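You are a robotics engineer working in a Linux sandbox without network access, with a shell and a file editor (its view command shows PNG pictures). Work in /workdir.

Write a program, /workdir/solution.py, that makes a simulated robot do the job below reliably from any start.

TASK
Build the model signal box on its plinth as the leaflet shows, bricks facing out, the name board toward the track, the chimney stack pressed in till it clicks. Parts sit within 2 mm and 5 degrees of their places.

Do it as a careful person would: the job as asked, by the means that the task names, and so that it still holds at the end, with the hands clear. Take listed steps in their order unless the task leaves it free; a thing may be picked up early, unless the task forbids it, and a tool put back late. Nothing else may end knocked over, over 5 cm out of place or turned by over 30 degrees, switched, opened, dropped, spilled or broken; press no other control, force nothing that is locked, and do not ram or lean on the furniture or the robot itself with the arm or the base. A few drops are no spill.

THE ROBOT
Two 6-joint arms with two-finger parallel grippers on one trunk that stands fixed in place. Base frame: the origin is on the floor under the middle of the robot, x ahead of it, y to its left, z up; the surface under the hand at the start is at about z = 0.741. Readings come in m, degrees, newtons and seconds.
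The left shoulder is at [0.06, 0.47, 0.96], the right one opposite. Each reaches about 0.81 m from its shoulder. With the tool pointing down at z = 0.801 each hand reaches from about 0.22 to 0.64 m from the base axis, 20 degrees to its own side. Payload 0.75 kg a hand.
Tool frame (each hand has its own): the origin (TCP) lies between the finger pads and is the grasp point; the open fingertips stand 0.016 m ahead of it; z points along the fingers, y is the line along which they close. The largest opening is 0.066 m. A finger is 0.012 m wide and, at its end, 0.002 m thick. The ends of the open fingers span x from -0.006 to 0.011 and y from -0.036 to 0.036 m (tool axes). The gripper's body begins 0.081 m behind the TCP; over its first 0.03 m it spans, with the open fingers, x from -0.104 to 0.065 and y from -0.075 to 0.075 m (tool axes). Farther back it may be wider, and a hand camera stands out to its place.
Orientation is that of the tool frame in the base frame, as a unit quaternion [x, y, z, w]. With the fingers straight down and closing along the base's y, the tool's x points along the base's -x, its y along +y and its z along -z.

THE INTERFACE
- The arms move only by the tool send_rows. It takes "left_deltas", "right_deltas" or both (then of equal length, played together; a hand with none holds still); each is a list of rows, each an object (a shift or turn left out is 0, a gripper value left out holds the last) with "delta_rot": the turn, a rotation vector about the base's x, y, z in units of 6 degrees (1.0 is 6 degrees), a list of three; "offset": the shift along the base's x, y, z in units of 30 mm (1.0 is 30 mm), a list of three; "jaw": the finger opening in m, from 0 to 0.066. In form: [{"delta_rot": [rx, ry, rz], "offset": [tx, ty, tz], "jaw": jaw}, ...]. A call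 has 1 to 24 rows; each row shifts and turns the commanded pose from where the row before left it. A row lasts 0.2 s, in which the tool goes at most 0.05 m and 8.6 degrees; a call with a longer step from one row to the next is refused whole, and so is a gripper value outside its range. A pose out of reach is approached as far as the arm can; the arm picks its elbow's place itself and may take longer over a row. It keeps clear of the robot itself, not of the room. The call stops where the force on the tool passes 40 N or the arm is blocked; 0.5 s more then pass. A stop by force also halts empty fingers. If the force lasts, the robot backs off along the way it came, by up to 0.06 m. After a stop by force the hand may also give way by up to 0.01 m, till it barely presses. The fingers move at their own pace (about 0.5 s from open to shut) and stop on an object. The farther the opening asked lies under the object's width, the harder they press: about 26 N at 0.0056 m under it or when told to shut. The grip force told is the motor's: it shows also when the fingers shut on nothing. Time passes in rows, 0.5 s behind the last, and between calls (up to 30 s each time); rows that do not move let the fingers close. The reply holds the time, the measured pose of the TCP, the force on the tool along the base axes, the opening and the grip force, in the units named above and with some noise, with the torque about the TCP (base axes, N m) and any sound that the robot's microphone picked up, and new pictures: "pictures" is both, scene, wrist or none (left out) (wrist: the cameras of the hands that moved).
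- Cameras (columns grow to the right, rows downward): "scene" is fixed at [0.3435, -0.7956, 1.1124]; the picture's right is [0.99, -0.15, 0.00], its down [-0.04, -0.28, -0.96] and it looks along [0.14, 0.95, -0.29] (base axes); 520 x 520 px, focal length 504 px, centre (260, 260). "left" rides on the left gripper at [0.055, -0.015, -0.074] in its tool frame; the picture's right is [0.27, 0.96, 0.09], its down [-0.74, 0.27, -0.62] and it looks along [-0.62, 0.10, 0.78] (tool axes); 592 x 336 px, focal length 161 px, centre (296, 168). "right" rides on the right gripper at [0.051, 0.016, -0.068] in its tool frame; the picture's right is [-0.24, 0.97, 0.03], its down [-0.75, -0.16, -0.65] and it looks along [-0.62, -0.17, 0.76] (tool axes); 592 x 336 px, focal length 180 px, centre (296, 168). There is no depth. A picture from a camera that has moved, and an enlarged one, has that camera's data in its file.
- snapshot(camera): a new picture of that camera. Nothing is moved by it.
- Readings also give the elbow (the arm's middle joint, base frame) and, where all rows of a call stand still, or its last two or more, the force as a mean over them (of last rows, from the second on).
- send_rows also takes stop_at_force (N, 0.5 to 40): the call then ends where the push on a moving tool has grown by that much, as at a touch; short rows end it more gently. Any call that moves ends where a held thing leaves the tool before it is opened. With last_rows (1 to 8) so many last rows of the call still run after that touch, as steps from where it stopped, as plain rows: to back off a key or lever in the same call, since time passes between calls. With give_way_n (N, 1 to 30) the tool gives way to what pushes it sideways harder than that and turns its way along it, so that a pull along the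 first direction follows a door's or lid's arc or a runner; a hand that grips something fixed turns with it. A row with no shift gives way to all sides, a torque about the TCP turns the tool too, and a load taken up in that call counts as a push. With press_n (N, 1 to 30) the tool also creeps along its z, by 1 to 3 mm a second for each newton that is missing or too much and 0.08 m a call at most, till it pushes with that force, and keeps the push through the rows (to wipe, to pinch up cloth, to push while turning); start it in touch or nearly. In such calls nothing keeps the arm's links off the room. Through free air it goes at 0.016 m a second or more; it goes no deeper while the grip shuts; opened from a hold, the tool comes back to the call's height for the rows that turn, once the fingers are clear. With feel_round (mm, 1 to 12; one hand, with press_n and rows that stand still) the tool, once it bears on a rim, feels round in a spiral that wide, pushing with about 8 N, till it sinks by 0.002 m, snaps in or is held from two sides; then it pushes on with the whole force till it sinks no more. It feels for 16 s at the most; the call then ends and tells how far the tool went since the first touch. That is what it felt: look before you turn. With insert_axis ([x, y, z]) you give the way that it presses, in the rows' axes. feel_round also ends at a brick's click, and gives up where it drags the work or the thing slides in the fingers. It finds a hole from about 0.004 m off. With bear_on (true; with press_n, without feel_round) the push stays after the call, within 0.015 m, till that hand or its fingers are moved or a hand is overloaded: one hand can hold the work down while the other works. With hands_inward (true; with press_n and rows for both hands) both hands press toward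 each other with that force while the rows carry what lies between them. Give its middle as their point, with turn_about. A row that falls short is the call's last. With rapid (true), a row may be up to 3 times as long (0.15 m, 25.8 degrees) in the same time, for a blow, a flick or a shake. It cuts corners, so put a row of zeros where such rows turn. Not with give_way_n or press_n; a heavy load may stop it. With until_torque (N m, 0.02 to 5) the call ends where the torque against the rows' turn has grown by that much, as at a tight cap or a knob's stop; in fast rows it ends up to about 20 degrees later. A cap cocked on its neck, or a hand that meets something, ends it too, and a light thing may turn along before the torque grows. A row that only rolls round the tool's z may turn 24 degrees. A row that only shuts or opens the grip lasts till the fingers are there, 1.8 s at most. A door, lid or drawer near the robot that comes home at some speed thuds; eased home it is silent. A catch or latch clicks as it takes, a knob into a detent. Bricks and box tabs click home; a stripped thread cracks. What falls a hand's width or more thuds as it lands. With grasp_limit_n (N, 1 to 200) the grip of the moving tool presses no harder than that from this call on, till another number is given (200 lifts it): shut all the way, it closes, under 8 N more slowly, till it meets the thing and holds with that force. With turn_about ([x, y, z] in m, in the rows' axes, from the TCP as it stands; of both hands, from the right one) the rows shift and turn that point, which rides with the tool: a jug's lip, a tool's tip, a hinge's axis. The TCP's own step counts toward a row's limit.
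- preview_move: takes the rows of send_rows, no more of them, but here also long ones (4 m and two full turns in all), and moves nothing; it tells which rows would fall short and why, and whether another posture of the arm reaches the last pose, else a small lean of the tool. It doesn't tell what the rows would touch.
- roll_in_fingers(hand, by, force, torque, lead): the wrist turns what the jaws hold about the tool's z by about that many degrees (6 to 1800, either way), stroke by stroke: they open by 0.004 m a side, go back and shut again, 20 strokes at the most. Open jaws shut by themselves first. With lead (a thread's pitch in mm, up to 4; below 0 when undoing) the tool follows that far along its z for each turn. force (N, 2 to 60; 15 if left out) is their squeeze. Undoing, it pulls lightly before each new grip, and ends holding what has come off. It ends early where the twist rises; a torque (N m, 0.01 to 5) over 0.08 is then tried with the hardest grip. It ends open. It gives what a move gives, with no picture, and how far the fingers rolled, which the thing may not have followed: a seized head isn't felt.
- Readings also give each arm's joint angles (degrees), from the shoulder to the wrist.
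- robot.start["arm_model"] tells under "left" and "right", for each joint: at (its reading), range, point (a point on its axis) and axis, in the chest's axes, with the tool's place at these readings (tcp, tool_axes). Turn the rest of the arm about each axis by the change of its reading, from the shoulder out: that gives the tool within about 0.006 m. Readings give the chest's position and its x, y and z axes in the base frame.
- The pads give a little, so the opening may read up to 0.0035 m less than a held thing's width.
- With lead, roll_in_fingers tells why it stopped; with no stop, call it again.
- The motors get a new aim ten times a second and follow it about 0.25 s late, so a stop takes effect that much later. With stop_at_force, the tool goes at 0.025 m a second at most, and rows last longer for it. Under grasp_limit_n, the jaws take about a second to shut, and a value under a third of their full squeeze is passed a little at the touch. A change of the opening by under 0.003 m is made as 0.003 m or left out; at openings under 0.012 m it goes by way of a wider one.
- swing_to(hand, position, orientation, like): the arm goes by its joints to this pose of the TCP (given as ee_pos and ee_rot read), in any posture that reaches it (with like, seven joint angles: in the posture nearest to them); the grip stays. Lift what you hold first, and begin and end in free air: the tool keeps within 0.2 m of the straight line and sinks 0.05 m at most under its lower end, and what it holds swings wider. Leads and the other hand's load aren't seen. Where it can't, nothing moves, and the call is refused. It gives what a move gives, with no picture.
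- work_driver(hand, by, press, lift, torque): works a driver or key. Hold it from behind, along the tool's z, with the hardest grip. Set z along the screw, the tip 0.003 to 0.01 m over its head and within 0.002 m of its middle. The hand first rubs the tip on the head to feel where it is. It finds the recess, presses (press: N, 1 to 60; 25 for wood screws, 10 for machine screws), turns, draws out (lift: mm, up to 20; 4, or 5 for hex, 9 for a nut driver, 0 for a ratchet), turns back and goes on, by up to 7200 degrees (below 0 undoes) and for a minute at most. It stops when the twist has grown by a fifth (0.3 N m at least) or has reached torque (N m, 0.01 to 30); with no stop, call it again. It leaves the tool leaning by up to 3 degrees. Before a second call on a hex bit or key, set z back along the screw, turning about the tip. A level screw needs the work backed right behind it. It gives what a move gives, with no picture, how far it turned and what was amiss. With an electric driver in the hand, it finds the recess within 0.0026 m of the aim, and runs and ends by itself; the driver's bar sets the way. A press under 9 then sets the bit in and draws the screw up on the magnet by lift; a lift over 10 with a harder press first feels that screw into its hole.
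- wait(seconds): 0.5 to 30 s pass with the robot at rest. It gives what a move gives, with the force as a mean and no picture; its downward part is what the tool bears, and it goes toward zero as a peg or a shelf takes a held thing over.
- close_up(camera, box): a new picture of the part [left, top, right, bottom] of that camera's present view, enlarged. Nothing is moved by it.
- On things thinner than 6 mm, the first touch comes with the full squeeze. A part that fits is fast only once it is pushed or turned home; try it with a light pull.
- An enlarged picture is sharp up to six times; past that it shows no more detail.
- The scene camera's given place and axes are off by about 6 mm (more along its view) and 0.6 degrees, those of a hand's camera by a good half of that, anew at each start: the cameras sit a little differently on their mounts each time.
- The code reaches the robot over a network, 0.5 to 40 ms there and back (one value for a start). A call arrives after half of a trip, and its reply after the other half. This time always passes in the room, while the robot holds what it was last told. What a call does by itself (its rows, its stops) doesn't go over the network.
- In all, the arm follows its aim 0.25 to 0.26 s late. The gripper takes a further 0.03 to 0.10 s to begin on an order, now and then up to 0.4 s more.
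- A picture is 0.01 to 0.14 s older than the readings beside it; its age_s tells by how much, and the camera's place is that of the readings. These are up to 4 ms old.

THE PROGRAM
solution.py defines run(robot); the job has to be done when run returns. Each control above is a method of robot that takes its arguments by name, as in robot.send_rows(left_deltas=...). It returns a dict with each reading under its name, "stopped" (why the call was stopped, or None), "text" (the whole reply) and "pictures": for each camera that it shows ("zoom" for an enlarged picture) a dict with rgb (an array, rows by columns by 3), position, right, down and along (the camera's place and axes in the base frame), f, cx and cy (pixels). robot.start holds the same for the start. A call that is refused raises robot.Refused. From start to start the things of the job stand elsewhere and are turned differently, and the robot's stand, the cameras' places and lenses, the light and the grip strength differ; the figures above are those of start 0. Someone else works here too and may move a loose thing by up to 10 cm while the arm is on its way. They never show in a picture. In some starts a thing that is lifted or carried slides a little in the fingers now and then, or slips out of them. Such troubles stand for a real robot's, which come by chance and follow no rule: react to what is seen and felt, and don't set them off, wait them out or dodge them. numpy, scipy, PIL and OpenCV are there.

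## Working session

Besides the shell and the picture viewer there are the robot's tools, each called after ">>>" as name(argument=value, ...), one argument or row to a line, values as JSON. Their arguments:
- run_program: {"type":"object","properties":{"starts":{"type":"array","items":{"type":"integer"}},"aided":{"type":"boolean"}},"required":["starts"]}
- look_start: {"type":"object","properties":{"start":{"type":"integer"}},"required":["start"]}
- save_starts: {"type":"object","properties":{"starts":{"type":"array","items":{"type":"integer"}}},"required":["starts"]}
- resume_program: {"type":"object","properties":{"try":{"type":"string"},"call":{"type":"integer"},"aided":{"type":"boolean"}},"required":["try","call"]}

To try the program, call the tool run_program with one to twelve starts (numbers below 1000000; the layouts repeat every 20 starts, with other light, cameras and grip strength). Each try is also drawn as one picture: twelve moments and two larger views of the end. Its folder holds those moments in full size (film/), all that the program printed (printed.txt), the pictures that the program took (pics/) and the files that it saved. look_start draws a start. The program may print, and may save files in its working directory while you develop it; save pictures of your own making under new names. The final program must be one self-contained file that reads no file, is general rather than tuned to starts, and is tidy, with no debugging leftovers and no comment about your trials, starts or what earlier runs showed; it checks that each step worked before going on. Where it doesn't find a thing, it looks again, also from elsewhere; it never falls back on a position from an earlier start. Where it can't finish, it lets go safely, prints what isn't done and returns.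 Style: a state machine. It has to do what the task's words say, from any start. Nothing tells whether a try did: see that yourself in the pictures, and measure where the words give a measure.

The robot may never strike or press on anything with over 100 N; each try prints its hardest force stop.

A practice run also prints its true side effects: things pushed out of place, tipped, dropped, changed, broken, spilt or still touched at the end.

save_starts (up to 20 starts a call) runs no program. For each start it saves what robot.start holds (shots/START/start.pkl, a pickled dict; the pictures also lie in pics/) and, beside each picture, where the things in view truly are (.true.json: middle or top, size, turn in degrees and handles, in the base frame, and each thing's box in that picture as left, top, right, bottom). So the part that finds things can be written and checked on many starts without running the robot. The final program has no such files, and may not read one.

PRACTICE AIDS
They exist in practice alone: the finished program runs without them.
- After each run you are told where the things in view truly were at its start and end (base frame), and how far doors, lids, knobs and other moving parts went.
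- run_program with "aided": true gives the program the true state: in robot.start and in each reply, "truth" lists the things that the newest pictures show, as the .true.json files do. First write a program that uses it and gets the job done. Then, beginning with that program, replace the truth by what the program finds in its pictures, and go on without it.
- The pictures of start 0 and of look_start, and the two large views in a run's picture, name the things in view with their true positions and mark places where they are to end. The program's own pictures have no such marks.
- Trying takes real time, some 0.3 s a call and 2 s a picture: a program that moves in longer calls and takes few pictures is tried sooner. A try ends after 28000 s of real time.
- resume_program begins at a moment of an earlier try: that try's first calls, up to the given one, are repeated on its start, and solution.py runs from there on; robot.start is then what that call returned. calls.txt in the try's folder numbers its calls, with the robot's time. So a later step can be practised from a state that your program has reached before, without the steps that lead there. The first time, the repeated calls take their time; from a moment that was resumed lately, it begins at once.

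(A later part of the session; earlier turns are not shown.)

```bash
cd /workdir && cat src/60_plan.py
```

```text
# ---------------------------------------------------------------------------------------------
# Planning how to move a part
# ---------------------------------------------------------------------------------------------

@functools.cache
def resting_turns(name):
    """The orientations in which a part rests on a level top, the upright one first."""
    shape = full_size(name)
    planes, centre = ConvexHull(shape.corners).equations, shape.points.mean(0)
    turns = [STILL]
    for side in PARTS[name].rests:
        near = planes[planes[:, :3] @ unit(side) > 0.85]
        under = near[np.argmax((near[:, :3] @ centre + near[:, 3]) / (near[:, :3] @ unit(side)))]
        turns.append(pose(Rotation.align_vectors(-Z, under[:3] + 1e-6 * Y)[0].as_matrix()))
    return turns


def entry_pose(part, scale, corner, height=0.0):
    """A part's pose, in its seat's axes, with one corner of its foot dipped to that height above
    the seat's rim, a little inside the seat's own corner."""
    sides, slopes = np.array([*corner, 0]), np.radians(part.tilt) * corner
    tilt = rot([-slopes[1], slopes[0], 0])
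    tilt = rot(Z * (np.radians(part.skew * corner[0] * corner[1]) - np.arctan2(tilt[1, 0], tilt[0, 0]))) @ tilt
    offset = Z * (part.depth * scale + height) + X * part.slant * max(height - 4, 0) - sides * (*part.inset, 0)
    return shift(offset) @ about(sides * (*part.foot, 0) * scale, tilt)


def held_aloft(site, shape, grasp):
    """The poses that a part can be given high over the board, held in that grasp."""
    poses = OUTLOOKS @ inv(grasp)
    poses[:, :3, 3] = site.board.middle + Z * 150 - poses[:, :3, :3] @ shape.middle
    return poses


@dataclasses.dataclass
class Plan:
    """How a hand takes a part."""

    cost: float
    arm: Arm
    width: float
    pick: np.ndarray     # the tool's pose as it takes the part
    opening: float       # of the fingers as they come round the part
    pinched: np.ndarray  # the point of the part that they are to close round


@dataclasses.dataclass
class Way:
    """How a held part goes into its seat."""

    cost: float
    fold: np.ndarray     # which of its like turns it takes there
    corner: tuple        # the corner that goes in first
    shortfall: float     # how far above its seat it is let go


@dataclasses.dataclass
class Stopover:
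    """Where a held part is put down, to be taken anew."""

    cost: float
    T: np.ndarray


@dataclasses.dataclass
class Meeting:
    """Where a held part is handed over, and how the other hand takes it."""

    cost: float
    T: np.ndarray
    taker: Plan


def cheapest(options):
    return min((option for option in options if option and option.cost < np.inf),
               key=lambda option: option.cost, default=None)


class Planner:
    """Finds the arms and grasps with which a part gets from where it lies into its seat."""

    GAPS = ((12, 0.0), (7, 0.4), (4, 1.5), (2.5, 3.5))   # room beside each open finger, and what it costs
    SQUARE = ((0, 0),)                                   # cant and skew of the fingers against the part
    ASKEW = sorted(itertools.product((0, 6, -6, 12, -12, 20, -20, 30, -30), (0, 8, -8, 16, -16, 25, -25, 35, -35)),
                   key=lambda slants: np.abs(slants).sum())
    DETOUR = 3.0                                         # what any change of grasp costs
    FAIR = 6.0                                           # under this cost, no detour is looked for

    def __init__(self, site, arms, name, misses=()):
        self.site, self.arms, self.name, self.part = site, list(arms), name, PARTS[name]
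        self.misses = misses    # poses of the tool at which it has failed to take the part
        self.shape = site.shapes[name]
        self.relief = site.relief(but=name)
        self.grasps, self.widths, self.costs = (np.array(c) for c in zip(*self._grasps()))

    def _grasps(self):
        scale = self.site.scale
        for kind, (axis, width, places) in enumerate(self.part.grips):
            inner = finger_points(width * scale + 2.4)
            for (rank, place), bite, sign, degrees in itertools.product(
                    enumerate(places), (6, 4, 2), (1, -1), np.arange(0, 360, 7.5)):
                along = rot(axis * np.radians(degrees)) @ (X if axis[2] else -Z)
                grasp = pose(np.array([np.cross(sign * axis, along), sign * axis, along]).T,
                             np.multiply(place, scale) + bite * along)
                room = np.maximum((self.shape.high - self.shape.low) / 2 - 1.5, 4.2)
                within = (np.abs(grasp[:3, 3] - self.shape.middle) < room)[axis == 0].all()
                if within and self.shape.distance(apply(grasp, inner)).min() > 0:
                    yield grasp, width * scale, 0.1 * rank + 0.15 * (6 - bite) + 1.5 * (kind and self.part.folds == 1)

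    @staticmethod
    def strain(arm, tools, slack=0):
        """What it costs the arm to work at these poses; infinite where it can't."""
        lean = np.degrees(np.arccos(np.clip(-tools[..., 2, 2], -1, 1)))
        cost = np.full(lean.shape, np.inf)
        near = lean < 78 + 6 * slack
        leeway = np.minimum(arm.leeway(tools[near]), arm.leeway(shift(Z * 50) @ tools[near]) + 4) + 2.5 * slack
        cost[near] = np.where(leeway > 0, (lean[near] / 40) ** 2 + 3 * np.exp(-leeway.clip(0) / 10), np.inf)
        return cost

    def crowding(self, tools, openings, slack=0):
        """What it costs to come down to these poses; infinite where the gripper would hit something."""
        hand, fingers = apply(tools, HAND_POINTS), apply(tools, finger_points(openings))
        cost = np.zeros(len(tools))
        for points, margin, height, price in ((hand, 8 - 4 * slack, 6 - 3 * slack, np.inf), (hand, 16, 20, 1),
                                              (fingers, 1 - slack, -2 * slack, np.inf), (fingers, 3, 0, 1.5),
                                              (fingers, 8, 0, 0.5)):
            cost[self.relief.headroom(points, margin).min(-1) < height] += price
        return cost

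    def touch(self, point):
        """The best arm and pose for putting the shut fingers on a point."""
        tools = shift(point) @ OUTLOOKS
        crowding = self.crowding(tools, np.zeros(len(tools))) + 2 * np.abs(tools[:, 2, 0])
        costs = np.array([self.strain(arm, tools) + crowding for arm in self.arms])
        arm, k = np.unravel_index(costs.argmin(), costs.shape)
        return self.arms[arm], tools[k]

    def _settled(self, T, tools, widths, openings, slack):
        """Raises the tool's poses clear of the ground, and tells what that costs; infinite where the open
        fingers would hit the part or the closing ones miss it."""
        def distances(points):
            local = apply(inv(T) @ tools, points)
            return self.shape.distance(local.reshape(-1, 3)).reshape(local.shape[:2])

        fingers = finger_points(openings)
        tips = apply(tools, fingers[:, np.tile(FINGER_POINTS[:, 2] > -15, 2)])
        rise = np.clip(0.3 - self.relief.headroom(tips, 1).min(1), 0, 4 + 30 * np.abs(tools[:, 2, 1]))
        tools[:, 2, 3] += rise
        costs = np.where(distances(fingers).min(1) > 1.8 - 1.3 * slack, rise / 3, np.inf)
        for side, (back, price) in itertools.product((1, -1), ((1.5, np.inf), (3, 0.5))):
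            pad = np.array(list(itertools.product((-3, 0, 3), (-side, -2.5 * side), -back - np.arange(0, 12, 2))))
            costs[distances(pad + np.multiply.outer(widths, side * Y / 2)[:, None]).min(1) > 0] += price
        return costs

    def _catching(self, tools, widths, openings):
        """Whether the closing fingers would meet something else before the part."""
        fingers = np.concatenate([finger_points(widths + 1), finger_points((widths + openings) / 2)], 1)
        return self.relief.headroom(apply(tools, fingers), 0).min(1) < -4

    def _mistrust(self, tools):
        """What it costs to try again much like in the grasps that have failed."""
        likeness = 0
        for miss in self.misses:
            _, closing, along = np.abs(np.sum(tools[:, :3, :3] * miss[:3, :3], 1)).T > 0.97
            likeness += closing * (1 + along) * (np.linalg.norm(tools[:, :3, 3] - miss[:3, 3], axis=1) < 15)
        return likeness ** 2 / 3

    def picking(self, arm, T, before, slants=SQUARE, slack=0):
        """Adds to the costs of the grasps that of taking or leaving the part at a pose. Also gives,
        for each grasp, the tool's pose there and the opening of the fingers."""
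        square = T @ self.grasps
        costs, tools, openings = np.full(len(square), np.inf), square.copy(), np.zeros(len(square))
        for cant, skew in slants:
            base = before + abs(cant) / 4 + abs(skew) / 7 + 3 * np.abs(square[:, 2, 1])
            k = np.flatnonzero((base < costs) & (np.abs(square[:, 2, 1]) < 0.6 + 0.2 * slack))
            slanted = square @ turn(X, cant)
            slanted[:, :3, :3] = spin(2, np.radians(skew)) @ slanted[:, :3, :3]
            base[k] += self.strain(arm, slanted[k], slack)
            for gap, price in self.GAPS:
                k = k[base[k] + price < costs[k]]
                if len(k):
                    opening, chosen = np.minimum(self.widths[k] + 2 * gap + abs(skew) / 3, WIDE_OPEN), slanted[k]
                    total = base[k] + price + self._settled(T, chosen, self.widths[k], opening, slack)
                    total += self.crowding(chosen, opening, slack) + 6 * self._catching(chosen, self.widths[k], opening)
                    wins = total < costs[k]
                    costs[k[wins]], tools[k[wins]], openings[k[wins]] = total[wins], chosen[wins], opening[wins]
        return costs, tools, openings

    def _seating(self, arm, grasps, widths, slack=0):
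        """For each fold and first corner, the costs and shortfalls of going in with these grasps."""
        seat, part = self.site.seat(self.name), self.part
        shortfalls = np.linspace(0, part.early, 4)
        for fold in part.like_turns:
            home = seat @ fold @ grasps
            strain = self.strain(arm, home, slack)
            k = np.flatnonzero(np.isfinite(strain))
            ends, openings = np.zeros((len(shortfalls), len(grasps))), widths[k] + part.release
            for end, short in zip(ends, shortfalls):
                end[k] = self.crowding(shift(Z * short) @ home[k], openings, slack) + short / part.early
            for corner in part.corners:
                tools = seat @ entry_pose(part, self.site.scale, corner) @ fold @ grasps[k]
                costs = strain / 2 + ends.min(0)
                costs[k] += (self.strain(arm, tools, slack) + self.crowding(tools, widths[k], slack)) / 2
                yield costs, fold, corner, shortfalls[ends.argmin(0)]

    def seatings(self):
        """For each arm, what it costs to seat the part with each grasp."""
        return {arm: self.costs + np.min([costs for costs, *_ in self._seating(arm, self.grasps, self.widths)], 0)
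                for arm in self.arms}

    def free_poses(self):
        """Poses in which the part could be left on the bare board. A wall would not stay upright there."""
        dice, board = np.random.default_rng(0), self.site.board
        lying = [rest @ fold for rest in resting_turns(self.name)[1:] for fold in self.part.like_turns]
        poses = dice.choice(lying + [STILL] * 3 * (self.name not in WALLS), 12000) @ shift(-self.shape.middle)
        poses[:, :3] = spin(2, dice.uniform(0, 2 * np.pi, len(poses))) @ poses[:, :3]
        poses[:, :2, 3] += dice.uniform(board.shape.low[:2] + 24, board.shape.high[:2] - 18, (len(poses), 2))
        poses[:, 2, 3] -= apply(poses, self.shape.corners)[..., 2].min(1)
        shadows = apply(board.T, apply(poses, np.r_[self.shape.corners, self.shape.points[:60]]) * (1, 1, 0))
        return board.T @ poses[self.relief.headroom(shadows, 8).min(1) > -1][:360]

    def prospects(self):
        """What it costs to get the part seated: from each arm's grasps, and from each of the free poses. The way
        may lead through stopovers and, where these are of no use, a hand-over."""
        leaving = {arm: np.array([self.picking(arm, T, 0 * self.costs)[0] for T in self.free_poses])
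                   for arm in self.arms}
        ahead = self.seatings
        for rounds in range(6):
            resting = self.DETOUR + np.min([(leaving[arm] + ahead[arm]).min(1) for arm in self.arms], 0)
            ahead = {arm: np.minimum(ahead[arm], self.costs + (leaving[arm].T + resting).min(1)) for arm in self.arms}
            for arm in self.arms if rounds == 2 else ():
                stranded = leaving[arm][(resting == np.inf) & (leaving[arm].min(1) < self.FAIR)] + self.costs
                for k in set(stranded.argmin(1)):
                    if meeting := self._meeting(arm, self.grasps[k], self.widths[k], ahead):
                        ahead[arm][k] = self.costs[k] + meeting.cost
        return ahead, resting

    def _picks(self, T, ahead, slants, slack):
        """The ways to take the part at a pose, the best first, given what each grasp costs from there on."""
        plans = []
        for arm in self.arms:
            costs, tools, openings = self.picking(arm, T, ahead[arm], slants, slack)
            costs += self._mistrust(tools)
            plans += [Plan(costs[k], arm, self.widths[k], tools[k], openings[k], self.grasps[k, :3, 3])
                      for k in np.flatnonzero(costs < np.inf)]
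        return sorted(plans, key=lambda plan: plan.cost)

    def plan(self, T, slack=0):
        """The best way to take the part at a pose. Where there is none, it makes do with less room."""
        plans = self._picks(T, self.seatings, self.SQUARE, slack)
        if not plans or plans[0].cost > self.FAIR:
            plans = self._picks(T, self.prospects[0], self.ASKEW, slack)
        if not plans or plans[0].cost > 2 * self.FAIR:
            for plan in self._picks(T, dict.fromkeys(self.arms, self.costs), self.ASKEW, slack)[:120:4]:
                if meeting := self.meeting(plan.arm, inv(T) @ plan.pick, plan.width):
                    plans.append(dataclasses.replace(plan, cost=plan.cost + meeting.cost))
        return cheapest(plans) if plans or slack else self.plan(T, 1)

    # What can be done with the part once an arm has it in a grasp of some width

    def ways(self, arm, grasp, width):
        """The ways in which it can be seated, the best first."""
        for slack in (0, 1):
            ways = [Way(costs[0] + 2 * slack, fold, corner, shortfalls[0])
                    for costs, fold, corner, shortfalls in self._seating(arm, grasp[None], np.array([width]), slack)]
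            if best := cheapest(ways):
                return sorted((way for way in ways if way.cost < best.cost + 1 and way.fold is best.fold),
                              key=lambda way: way.cost)
        return []

    def stopover(self, arm, grasp, width):
        """The best place to leave it. At worst it is let go, however it hangs, as it touches the board."""
        anyhow = np.array([turn(Z, 20 * k) @ DOWN @ inv(grasp) for k in range(len(self.free_poses))])
        anyhow[:, :3, 3] += apply(self.free_poses - anyhow, self.shape.middle[None])[:, 0]
        anyhow[:, 2, 3] += self.site.T[2, 3] - apply(anyhow, self.shape.corners)[..., 2].min(1)
        poses = np.r_[self.free_poses, anyhow]
        tools, ahead = poses @ grasp, np.r_[np.minimum(self.prospects[1], 100), np.full(len(anyhow), 200)]
        openings = np.full(len(tools), width + Part.release)
        costs = np.min([self.strain(arm, tools, slack) + self.crowding(tools, openings, slack) + 3 * slack
                        for slack in (0, 1)], 0)
        return cheapest(map(Stopover, costs + ahead, poses))

    def meeting(self, arm, grasp, width):
        return self._meeting(arm, grasp, width, self.prospects[0])

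    def _meeting(self, arm, grasp, width, prospects):
        taker, = set(self.arms) - {arm}
        ahead, openings = prospects[taker], np.minimum(self.widths + 22, WIDE_OPEN)
        k = np.flatnonzero((ahead < np.inf) & (self.grasps[:, :3, 2] @ grasp[:3, 2] < 0.3))
        for points, gap in ((finger_points(self.widths), 6), (finger_points(openings), 6),
                            (np.tile(HAND_POINTS, (len(openings), 1, 1)), 20)):
            for body in (Body(HAND, grasp), *fingers_at(grasp, width), *fingers_at(grasp, width + 12)):
                spread = apply(self.grasps[k], points[k])
                k = k[body.distance(spread.reshape(-1, 3)).reshape(spread.shape[:2]).min(1) > gap]
        poses = held_aloft(self.site, self.shape, grasp)
        giving, meetings = self.strain(arm, poses @ grasp) + 2 * self.DETOUR, []
        for cost, T in zip(giving[giving < np.inf], poses[giving < np.inf]) if len(k) else ():
            costs = cost + ahead[k] + self.strain(taker, T @ self.grasps[k])
            best = k[costs.argmin()]
            taking = Plan(0, taker, self.widths[best], T @ self.grasps[best], openings[best], self.grasps[best, :3, 3])
            meetings.append(Meeting(costs.min(), T, taking))
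        return cheapest(meetings)
```

```bash
cd /workdir && cat src/90_job.py src/75_find.py
```

```text
# ---------------------------------------------------------------------------------------------
# The job
# ---------------------------------------------------------------------------------------------

class State(enum.Enum):
    CALIBRATE = enum.auto()
    SURVEY = enum.auto()
    INSPECT = enum.auto()
    PICK = enum.auto()
    CARRY = enum.auto()
    SET_DOWN = enum.auto()
    HAND_OVER = enum.auto()
    INSERT = enum.auto()
    RELEASE = enum.auto()
    PRESS = enum.auto()
    CHECK = enum.auto()
    RECOVER = enum.auto()
    GIVE_UP = enum.auto()
    FINISH = enum.auto()


class Job:
    """The state machine. Each state is a method that does its step and names the next state."""

    MOST_TROUBLES, MOST_GRASPS = 12, 20    # with any one part
    PUSHES = (24, 30, 36)                  # newtons, for one try after the other

    def __init__(self, robot):
        self.site = Site()
        self.rig = Rig(robot, self.site)
        self.finder = Finder(self.rig)
        self.hands = Hands(self.rig, self.finder)
        self.planner = self.step = self.worker = None
        self.troubles, self.grasps = collections.Counter(), collections.Counter()
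        self.misses = []     # where the hands have tried to take the part since it was last held
        self.finishes = 0    # and how often it has been pressed or checked since then

    @property
    def name(self):
        """The part whose turn it is."""
        return next((name for name in PARTS if name not in self.site.built), None)

    @property
    def fast(self):
        """Whether that part has clicked home; to lift it then would take the roof along."""
        return self.name == 'chimney' and sum(arm.clicks for arm in self.rig.arms.values()) > 0

    def run(self, state=State.CALIBRATE):
        while state:
            watch(self, state)
            try:
                state = getattr(self, state.name.lower())()
            except Exception as trouble:    # whatever it is, the hands must not be left at the work
                print(f'{state.name}: {trouble}')
                trace('TROUBLE', trouble if isinstance(trouble, Trouble) else traceback.format_exc())
                state = self._after_trouble(state)
        missing = [name for name in PARTS if name not in self.site.built]
        print('Not done: ' + ', '.join(missing) if missing else 'The signal box is built.')

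    def _after_trouble(self, state):
        self.troubles[self.name] += 1
        if state in (State.GIVE_UP, State.FINISH):
            return State.FINISH if state is State.GIVE_UP else None
        return State.RECOVER if self.troubles[self.name] < self.MOST_TROUBLES else State.GIVE_UP

    def _next_part(self):
        print(f'In place: {self.name}')
        self.site.built.append(self.name)
        return State.SURVEY if self.name else State.FINISH

    # The states

    def calibrate(self):
        self.rig.calibrate()
        self.finder.survey(PARTS)
        return State.SURVEY

    def survey(self):
        self.finder.take_stock()
        if self.troubles[self.name]:
            self.finder.review(self.name)
        if self.fast:
            self.finder.note(self.name, self.site.seat(self.name))
            return self._next_part()
        if not self.finder.find(self.name):
            self.troubles[self.name] += 2
            raise Trouble(f'the {self.name} is nowhere to be seen')
        return State.INSPECT

    def inspect(self):
        self.finder.inspect(self.name)
        if self.site.in_seat(self.name):
            if self.name == 'chimney' and self.finishes < len(self.PUSHES):
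                return State.PRESS
            if not self.finishes and self.finder.seated(self.name):
                return self._next_part()
        self.planner = Planner(self.site, self.rig.arms.values(), self.name, self.misses)
        self.step = self.planner.plan(self.site.parts[self.name].T)
        if not self.step:
            raise Trouble(f'neither hand can take the {self.name}')
        trace('=====', self.name, self.step.arm.name, self.step.cost, 'lean', np.degrees(np.arccos(-self.step.pick[2, 2])), 'cant', np.degrees(np.arcsin(self.step.pick[2, 1])), (inv(self.site.parts[self.name].T) @ self.step.pick)[:3, 3])
        return State.PICK

    def pick(self):
        fallen = self.name in WALLS and self.site.parts[self.name].T[2, 1] > 0.5
        self.misses.append(self.step.pick)
        self.hands.pick(self.name, self.step, self.troubles[self.name] % 2 == 0)
        if fallen:
            self.hands.show_face()
        return State.CARRY

    def carry(self):
        """Decides where the part goes from the grasp that it has come to be in."""
        self.misses, self.finishes = [], 0
        self.grasps[self.name] += 1
        if self.grasps[self.name] > self.MOST_GRASPS:
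            return State.GIVE_UP
        if self.finder.find_ground():
            self.planner = Planner(self.site, self.rig.arms.values(), self.name)
        load = self.rig.load
        hold = load.arm, inv(load.grip), load.width
        self.step = None if load.failures > 1 else cheapest(self.planner.ways(*hold))
        if self.step and load.askew:
            self.step.cost += Planner.FAIR
        if not self.step or self.step.cost > Planner.FAIR:
            self.step = cheapest([self.step, self.planner.stopover(*hold), self.planner.meeting(*hold)])
        if not self.step:
            raise Trouble(f'the {self.name} can not be put anywhere as it is held')
        trace('carry', type(self.step).__name__, self.step.cost)
        return {Way: State.INSERT, Stopover: State.SET_DOWN, Meeting: State.HAND_OVER}[type(self.step)]

    def set_down(self):
        self.hands.set_down(self.step.T)
        return State.INSPECT

    def hand_over(self):
        self.hands.hand_over(self.step)
        return State.CARRY

    def insert(self):
        load = self.rig.load
        ways, self.worker = self.planner.ways(load.arm, inv(load.grip), load.width), load.arm
        Insertion(self.hands, ways[0]).hover()
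        for attempt in range(6):
            self.step = ways[attempt // 2 % len(ways)]
            trace('-- attempt', attempt, self.step.corner, self.step.shortfall, len(ways))
            if Insertion(self.hands, self.step).attempt():
                return State.RELEASE
        raise Trouble(f'the {self.name} does not go in')

    def release(self):
        self.hands.release(self.site.seat(self.name) @ self.step.fold, PARTS[self.name].release)
        return State.PRESS if self.name == 'chimney' and not self.fast else State.CHECK

    def press(self):
        self.finishes += 1
        self.worker = self.hands.press(self.name, self.PUSHES[self.finishes - 1], self.finishes == 1)
        if not self.fast:
            raise Trouble(f'the {self.name} does not click')
        return State.CHECK

    def check(self):
        """Looks whether the part sits right; after a click, whether the part that it is in still does."""
        self.finishes += 1
        name = PARTS[self.name].parent if self.fast else self.name
        if not (self.finder.seated(name, self.worker) or self.finder.seated(name)):
            raise Trouble(f'the {name} does not sit right')
        return self._next_part()

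    def recover(self):
        load = self.rig.load
        if not self.rig.calibrated:
            return State.CALIBRATE
        if load and self.fast:
            return State.RELEASE
        if load:
            self.hands.rise(load.arm)
            load.arm.grip(0)
            if load.held:
                load.failures += 1
                self.hands.measure_aloft()
                self.planner = Planner(self.site, self.rig.arms.values(), self.name)
                return State.CARRY
            self.finder.lose(load.name, load.body)
            self.rig.load = None
        self.rig.park_all()
        for arm in self.rig.arms.values():
            arm.grip(WIDE_OPEN)
        return State.SURVEY

    def give_up(self):
        load = self.rig.load
        if load and load.held and (stopover := self.planner.stopover(load.arm, inv(load.grip), load.width)):
            self.hands.set_down(stopover.T)
        return State.FINISH

    def finish(self):
        self.rig.park_all()


def run(robot):
    Job(robot).run()


class Finder:
    """Keeps what is known of the parts' and the plinth's poses in line with the pictures."""

    PATCHES = [(x, y, 0) for x in (-340, -170, 0, 170, 340) for y in (-50, 140)]
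    SIDES = np.array([(-0.3, -0.6, 1), (0.4, 0.4, 1)])
    EASIEST_FIRST = ('roof', 'floor', 'cabin', 'stairs', 'lever frame', 'stove', 'two-window wall', 'flue wall',
                     'desk', 'door wall', 'chimney', 'one-window wall')
    SURE, FAIR, FAINT = 1.3, 0.92, 0.68    # qualities of a match
    SLIDING = (20, 20, 0.01, 0.01, 0.01, 8)

    def __init__(self, rig):
        self.rig, self.site, self.cameras = rig, rig.site, rig.cameras
        self.last_seen = {}      # of the parts that have been lost
        self.plainness = {}      # how well the scene camera has shown each part where it now is

    def views_of(self, points, distance, directions, past=()):
        return [self.cameras.close_on('scene', points),
                *filter(None, (self.rig.look_at(points, direction, distance, past) for direction in directions))]

    # The loose parts

    def note(self, name, T):
        self.site.parts[name] = Body(self.site.shapes[name], T)
        self.plainness[name] = -1

    def lose(self, name, body):
        self.site.parts.pop(name, None)
        self.last_seen[name] = np.r_[body.middle[:2], self.site.T[2, 3]]

    def take_stock(self):
        """Has the scene camera look whether anything has been moved."""
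        site = self.site
        self.rig.park_all()
        self.find_ground()
        for name in [name for name in site.parts if name not in site.built]:
            body = site.parts[name]
            view = self.cameras.close_on('scene', body.surroundings(30))
            wobble = grid(facing(body.middle, view.T[:3, 2]), 4, 1)
            plainness = scan([view], [body], [STILL], wobble, 1.2, site.bodies(but=name))[0][0]
            trace('  stock', name, plainness, self.plainness[name])
            if plainness < self.plainness[name] - 0.25:
                self.lose(name, body)
            self.plainness[name] = plainness

    def find(self, name):
        """Looks for the parts that have been lost round where they were; for this one, then everywhere, and at
        last closely round its seat. Tells whether it is known where it is."""
        while self.last_seen:
            self._seek(self._overview([self.last_seen.popitem()[1]], 135, self.SIDES))
        self.survey([name])
        if name not in self.site.parts:
            self._seek_at_seat(name)
        return name in self.site.parts

    def survey(self, needed):
        """Looks everywhere, and then again from other sides, as long as one of these parts is missing."""
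        for sides in (self.SIDES, self.SIDES * (-2, 1, 1)):
            if set(needed) - set(self.site.parts):
                self._seek(self._overview(apply(self.site.T, self.PATCHES), 105, sides))

    def _overview(self, centres, half, sides):
        corners = list(itertools.product((-half, half), (-half, half), (-10, 30)))
        directions = sides @ self.site.T[:3, :3].T
        return [view for centre in centres for view in self.views_of(centre + corners, 300, directions)]

    def _seek(self, views):
        """Looks in these views for all the parts that are missing; at a doubtful one, it looks closely."""
        site = self.site
        wanted = [name for name in self.EASIEST_FIRST if name not in site.parts]
        while wanted:
            name, search = wanted[0], Search(site, views, site.bodies())
            spots, twins = search.spots(name, 8), self._twins(name, wanted)
            for _ in range(3):
                match = first = search.match(name, spots, twins)
                if 0.45 < match.quality < self.SURE:
                    match = self._examine(match.name, match.T, [name, *twins])
                trace('seek', name, match.name, first.quality, match.quality, apply(inv(site.T), match.T[:3, 3]))
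                spots = [spot for spot in spots if Body(site.shapes[name], first.T).distance(spot[None])[0] > 12]
                if match.quality > self.FAIR:
                    self.note(name := match.name, match.T)
                    self.last_seen.pop(name, None)
                if name in site.parts or not spots:
                    break
            wanted.remove(name)

    def _seek_at_seat(self, name):
        """Looks for a part that has fallen into its seat, or leans on the building somewhere near it."""
        site, body = self.site, Body(self.site.shapes[name], self.site.seat(name))
        directions = np.array([(-0.5, -0.7, 1), (0.7, -0.3, 1), (0, 0.6, 1)]) @ site.T[:3, :3].T
        search = Search(site, self.views_of(body.surroundings(40), 240, directions), site.bodies())
        keep('seat', site, search.views, name)  # dev
        spots = apply(grid(shift(body.middle), 28, 20), body.middle[None])[:, 0]
        match = search.match(name, spots, [], Search.ANY_LEANS, [body.T])
        trace('at seat', name, match.quality, tw(inv(body.T) @ match.T))
        show('seat', search.views, [Body(body.shape, match.T)], site.bodies())
        if match.quality > 0.45 and (match := self._examine(name, match.T, [])).quality > self.FAIR:
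            self.note(name, match.T)

    @staticmethod
    def _twins(name, others):
        return [other for other in others if other != name and PARTS[other].foot == PARTS[name].foot]

    def _examine(self, name, T, twins):
        """The best match in close views of both faces of a part that is thought to be at this pose."""
        site, body = self.site, Body(self.site.shapes[name], T)
        face = unit(T[:3, 1] * (1, 1, 0) + 0.01 * X)
        directions = [Z + sign * (0.9 * face + 0.35 * np.cross(Z, face)) for sign in (1, -1)]
        past = [other for other in site.building if other.distance(body.middle[None])[0] > 30]
        views = self.views_of(body.surroundings(18), 140 + body.shape.radius, directions, past)
        search = Search(site, views, site.bodies(but=name))
        match = search.match(name, [body.middle], twins, hunches=[T])
        if match.quality < self.SURE - 0.2:
            match = max(match, search.match(name, [body.middle], twins, Search.LEANS))
        show('examine', views, [Body(site.shapes[match.name], match.T)], site.bodies(but=name))
        return match

    def inspect(self, name):
        """Makes sure that a part is the one it was taken for, and finds just how it lies."""
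        site = self.site
        twins = self._twins(name, set(site.parts) - set(site.built))
        match = self._examine(name, site.parts[name].T, twins)
        if match.name != name and match.quality > self.FAIR:
            elsewhere = site.parts[match.name].T
            self.note(match.name, match.T)
            self.note(name, elsewhere)
            match = self._examine(name, elsewhere, twins)
        trace('inspect', name, match.name, match.quality, tw(inv(site.parts[name].T) @ match.T))
        if match.name != name or match.quality < self.FAIR:
            self.lose(name, site.parts[name])
            raise Trouble(f'the {name} is not where it was')
        self.note(name, match.T)

    def refine(self, name, views, reach):
        """Corrects the pose of a loose part as the last of the views has it, and tells whether it is there."""
        body, others = self.site.parts[name], self.site.bodies(but=name)
        found = scan(views, [body], [STILL], grid(shift(body.middle), reach, 1, range(-6, 7, 3)), 1.2, others)
        freedoms = [Freedom([body], shift(body.middle), (reach, reach, 0.7, 2, 2, 8)), *unsteady(views[:-1], 0.5)]
        fit = best_fit([STILL, found[0][1]], views, [body], others, freedoms)
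        body.T = fit.motion @ body.T
        share, score = fit.share_of(views[-1]), sweep(views[-1:], [body], STILL[None], 1.2, others)[0]
        trace('refine', name, share, score, fit.x[0] * [1, 1, 1, 57, 57, 57])
        show('refine', views, [body], others)
        return share + score > self.FAINT

    # The building

    def _slide(self, view, bodies, others):
        """How bodies have slid together, as a view of the scene camera has it."""
        anchor = bodies[0].T
        terms = [view], bodies, others, [Freedom(bodies, anchor, self.SLIDING)], (12, 8, 5, 3, 2)
        fit = best_fit(nudges(anchor, 4)[:5], *terms)
        if fit.share < 0.7:
            found = scan([view], bodies[:1], grid(anchor, 0, 1, range(-36, 37, 12)),
                         grid(anchor, 110, 3, range(-6, 6, 2)), 3, [*bodies, *others])
            far = best_fit([nudge @ motion for _, motion in found[:2] for nudge in nudges(anchor, 4)[:5]], *terms)
            fit = far if far.share > fit.share + 0.08 else fit
        trace('  slide', len(bodies[0].shape.solids), fit.share, fit.x[0, [0, 1, 5]] * [1, 1, 57])
        return fit.motion if fit.share > 0.55 else STILL

    def _follow_building(self, view, others):
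        motion = self._slide(view, self.site.building, others)
        for body in self.site.building:
            body.T = motion @ body.T

    def find_ground(self):
        """Follows the board, with all that lies on it, and the building; both slide easily. Tells whether they have."""
        site = self.site
        board, before = site.board, site.plinth.T
        loose = [body for name, body in site.parts.items() if name not in site.built]
        motion = self._slide(self.cameras.close_on('scene', board.surroundings(20)), [board], site.building + loose)
        for body in (*(body for body in loose if board.spans(body.middle)), board):
            body.T = motion @ body.T
        self._follow_building(self.cameras.close_on('scene', site.plinth.surroundings(60)), loose)
        return max(apart(board.T, motion @ board.T) + 5 * angle(motion, STILL), apart(before, site.plinth.T)) > 4

    def views_at_seat(self, worker, points):
        """Views of these points, which lie at the building, from all the cameras that are in place."""
        wider = np.r_[points, self.site.ground_floor]
        return [self.cameras.close_on(worker.name, points),
                *(self.cameras.close_on(name, wider) for name in self.rig.onlookers)]

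    def _correct(self, view, motion):
        view.move(motion)
        if arm := self.rig.arms.get(view.camera):
            arm.bias = motion @ arm.bias

    def track(self, views, others):
        """Follows the plinth, and the storeys within their play. Corrects the views and the arms by the building."""
        site, anchor = self.site, self.site.seat('floor')
        for view in sorted(views, key=lambda view: view.camera != 'scene'):
            if view.camera == 'scene':
                self._follow_building(view, others)
            elif (share := Fit([view], site.building, others, unsteady([view]), (8, 5, 3, 2)).share) < 0.85:
                anew = self.cameras.register([view], site.building, (4, 0.7), others)
                if anew.share > max(share + 0.04, 0.6) and anew.tally()[0] > 50:
                    trace('   anew', view.camera, share, anew.share, apply(anew.motion, anchor[:3, 3]) - anchor[:3, 3])
                    self._correct(view, inv(anew.motion))
        plays = [Freedom(site.stack(name), site.parts[name].T, (0.5, 0.5, 0.1, 0.1, 0.1, 0.5)) for name in site.storeys]
        freedoms = [Freedom(site.building, anchor, self.SLIDING), *plays, *unsteady(views)]
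        fit = Fit(views, site.building, others, freedoms, (8, 5, 3, 2))
        trace('slid', fit.share, fit.x[0, [0, 1, 5]] * [1, 1, 57], *(x for v in views for x in (fit.share_of(v), apply(fit.motion_of(v), anchor[:3, 3]) - anchor[:3, 3])), 'plays', *(tw(inv(site.seat(n)) @ site.parts[n].T)[:3] for n in site.storeys))
        if fit.share < 0.55:
            show('lost', views, site.building)
            raise Trouble('the plinth is not to be seen clearly')
        for body in site.building:
            body.T = fit.motion_of(body) @ body.T
        for view in views:
            if fit.share_of(view) > 0.55:
                self._correct(view, fit.motion_of(view))

    def seated(self, name, worker=None, millimetres=1.9, degrees=4.5):
        """Looks whether a part that was let go in its seat sits there that exactly: from where the hands are if one
        has just worked there, else from new places."""
        site, body = self.site, self.site.parts[name]
        points = np.r_[body.surroundings(12), site.ground_floor[4:]]
        if worker:
            views = self.views_at_seat(worker, points)
        else:
            views = self.views_of(points, 230, np.array([(-0.7, -1, 0.8), (0.9, -0.5, 0.8)]) @ site.T[:3, :3].T)
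        self.track(views, [body])
        others, seat = site.bodies(but=name), site.seat(name)
        body.T = min(seat @ PARTS[name].like_turns, key=lambda T: angle(T, body.T))
        lifts, reach = np.arange(0, PARTS[name].depth + 2, 0.7), 10 if name in WALLS else 1
        starts, motions = grid(seat, 0, 1, lifts=lifts[::6]), grid(seat, reach, 1, lifts=lifts[:6])
        found = scan(views, [body], starts, motions, 1, others)
        fit = best_fit([STILL, found[0][1]], views, [body], others, [Freedom([body], body.T, (1, 1, 5, 3, 3, 2))])
        off = np.linalg.norm(apply(fit.motion, body.middle) - body.middle)
        body.T = fit.motion @ body.T
        score = sweep(views, [body], STILL[None], 1, others)[0]
        trace('SEATED', name, fit.share, score, fit.x[0] * [1, 1, 1, 57, 57, 57], off, 'scan', found[0][0], tw(inv(seat) @ found[0][1] @ seat)[:3])
        show('seated', views, [body, *others[1:]])
        return fit.share + score > self.FAINT and off < millimetres and angle(fit.motion, STILL) < degrees

    def review(self, name):
        """Looks again at the storey that is to carry this part, if that is the last one put on. One that has been
        shifted counts as loose again."""
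        site, storey = self.site, PARTS[name].parent
        if site.built[-1:] == [storey] and not self.seated(storey):
            print(f'No longer in place: {site.built.pop()}')
            if name in site.parts:
                self.lose(name, site.parts[name])
```

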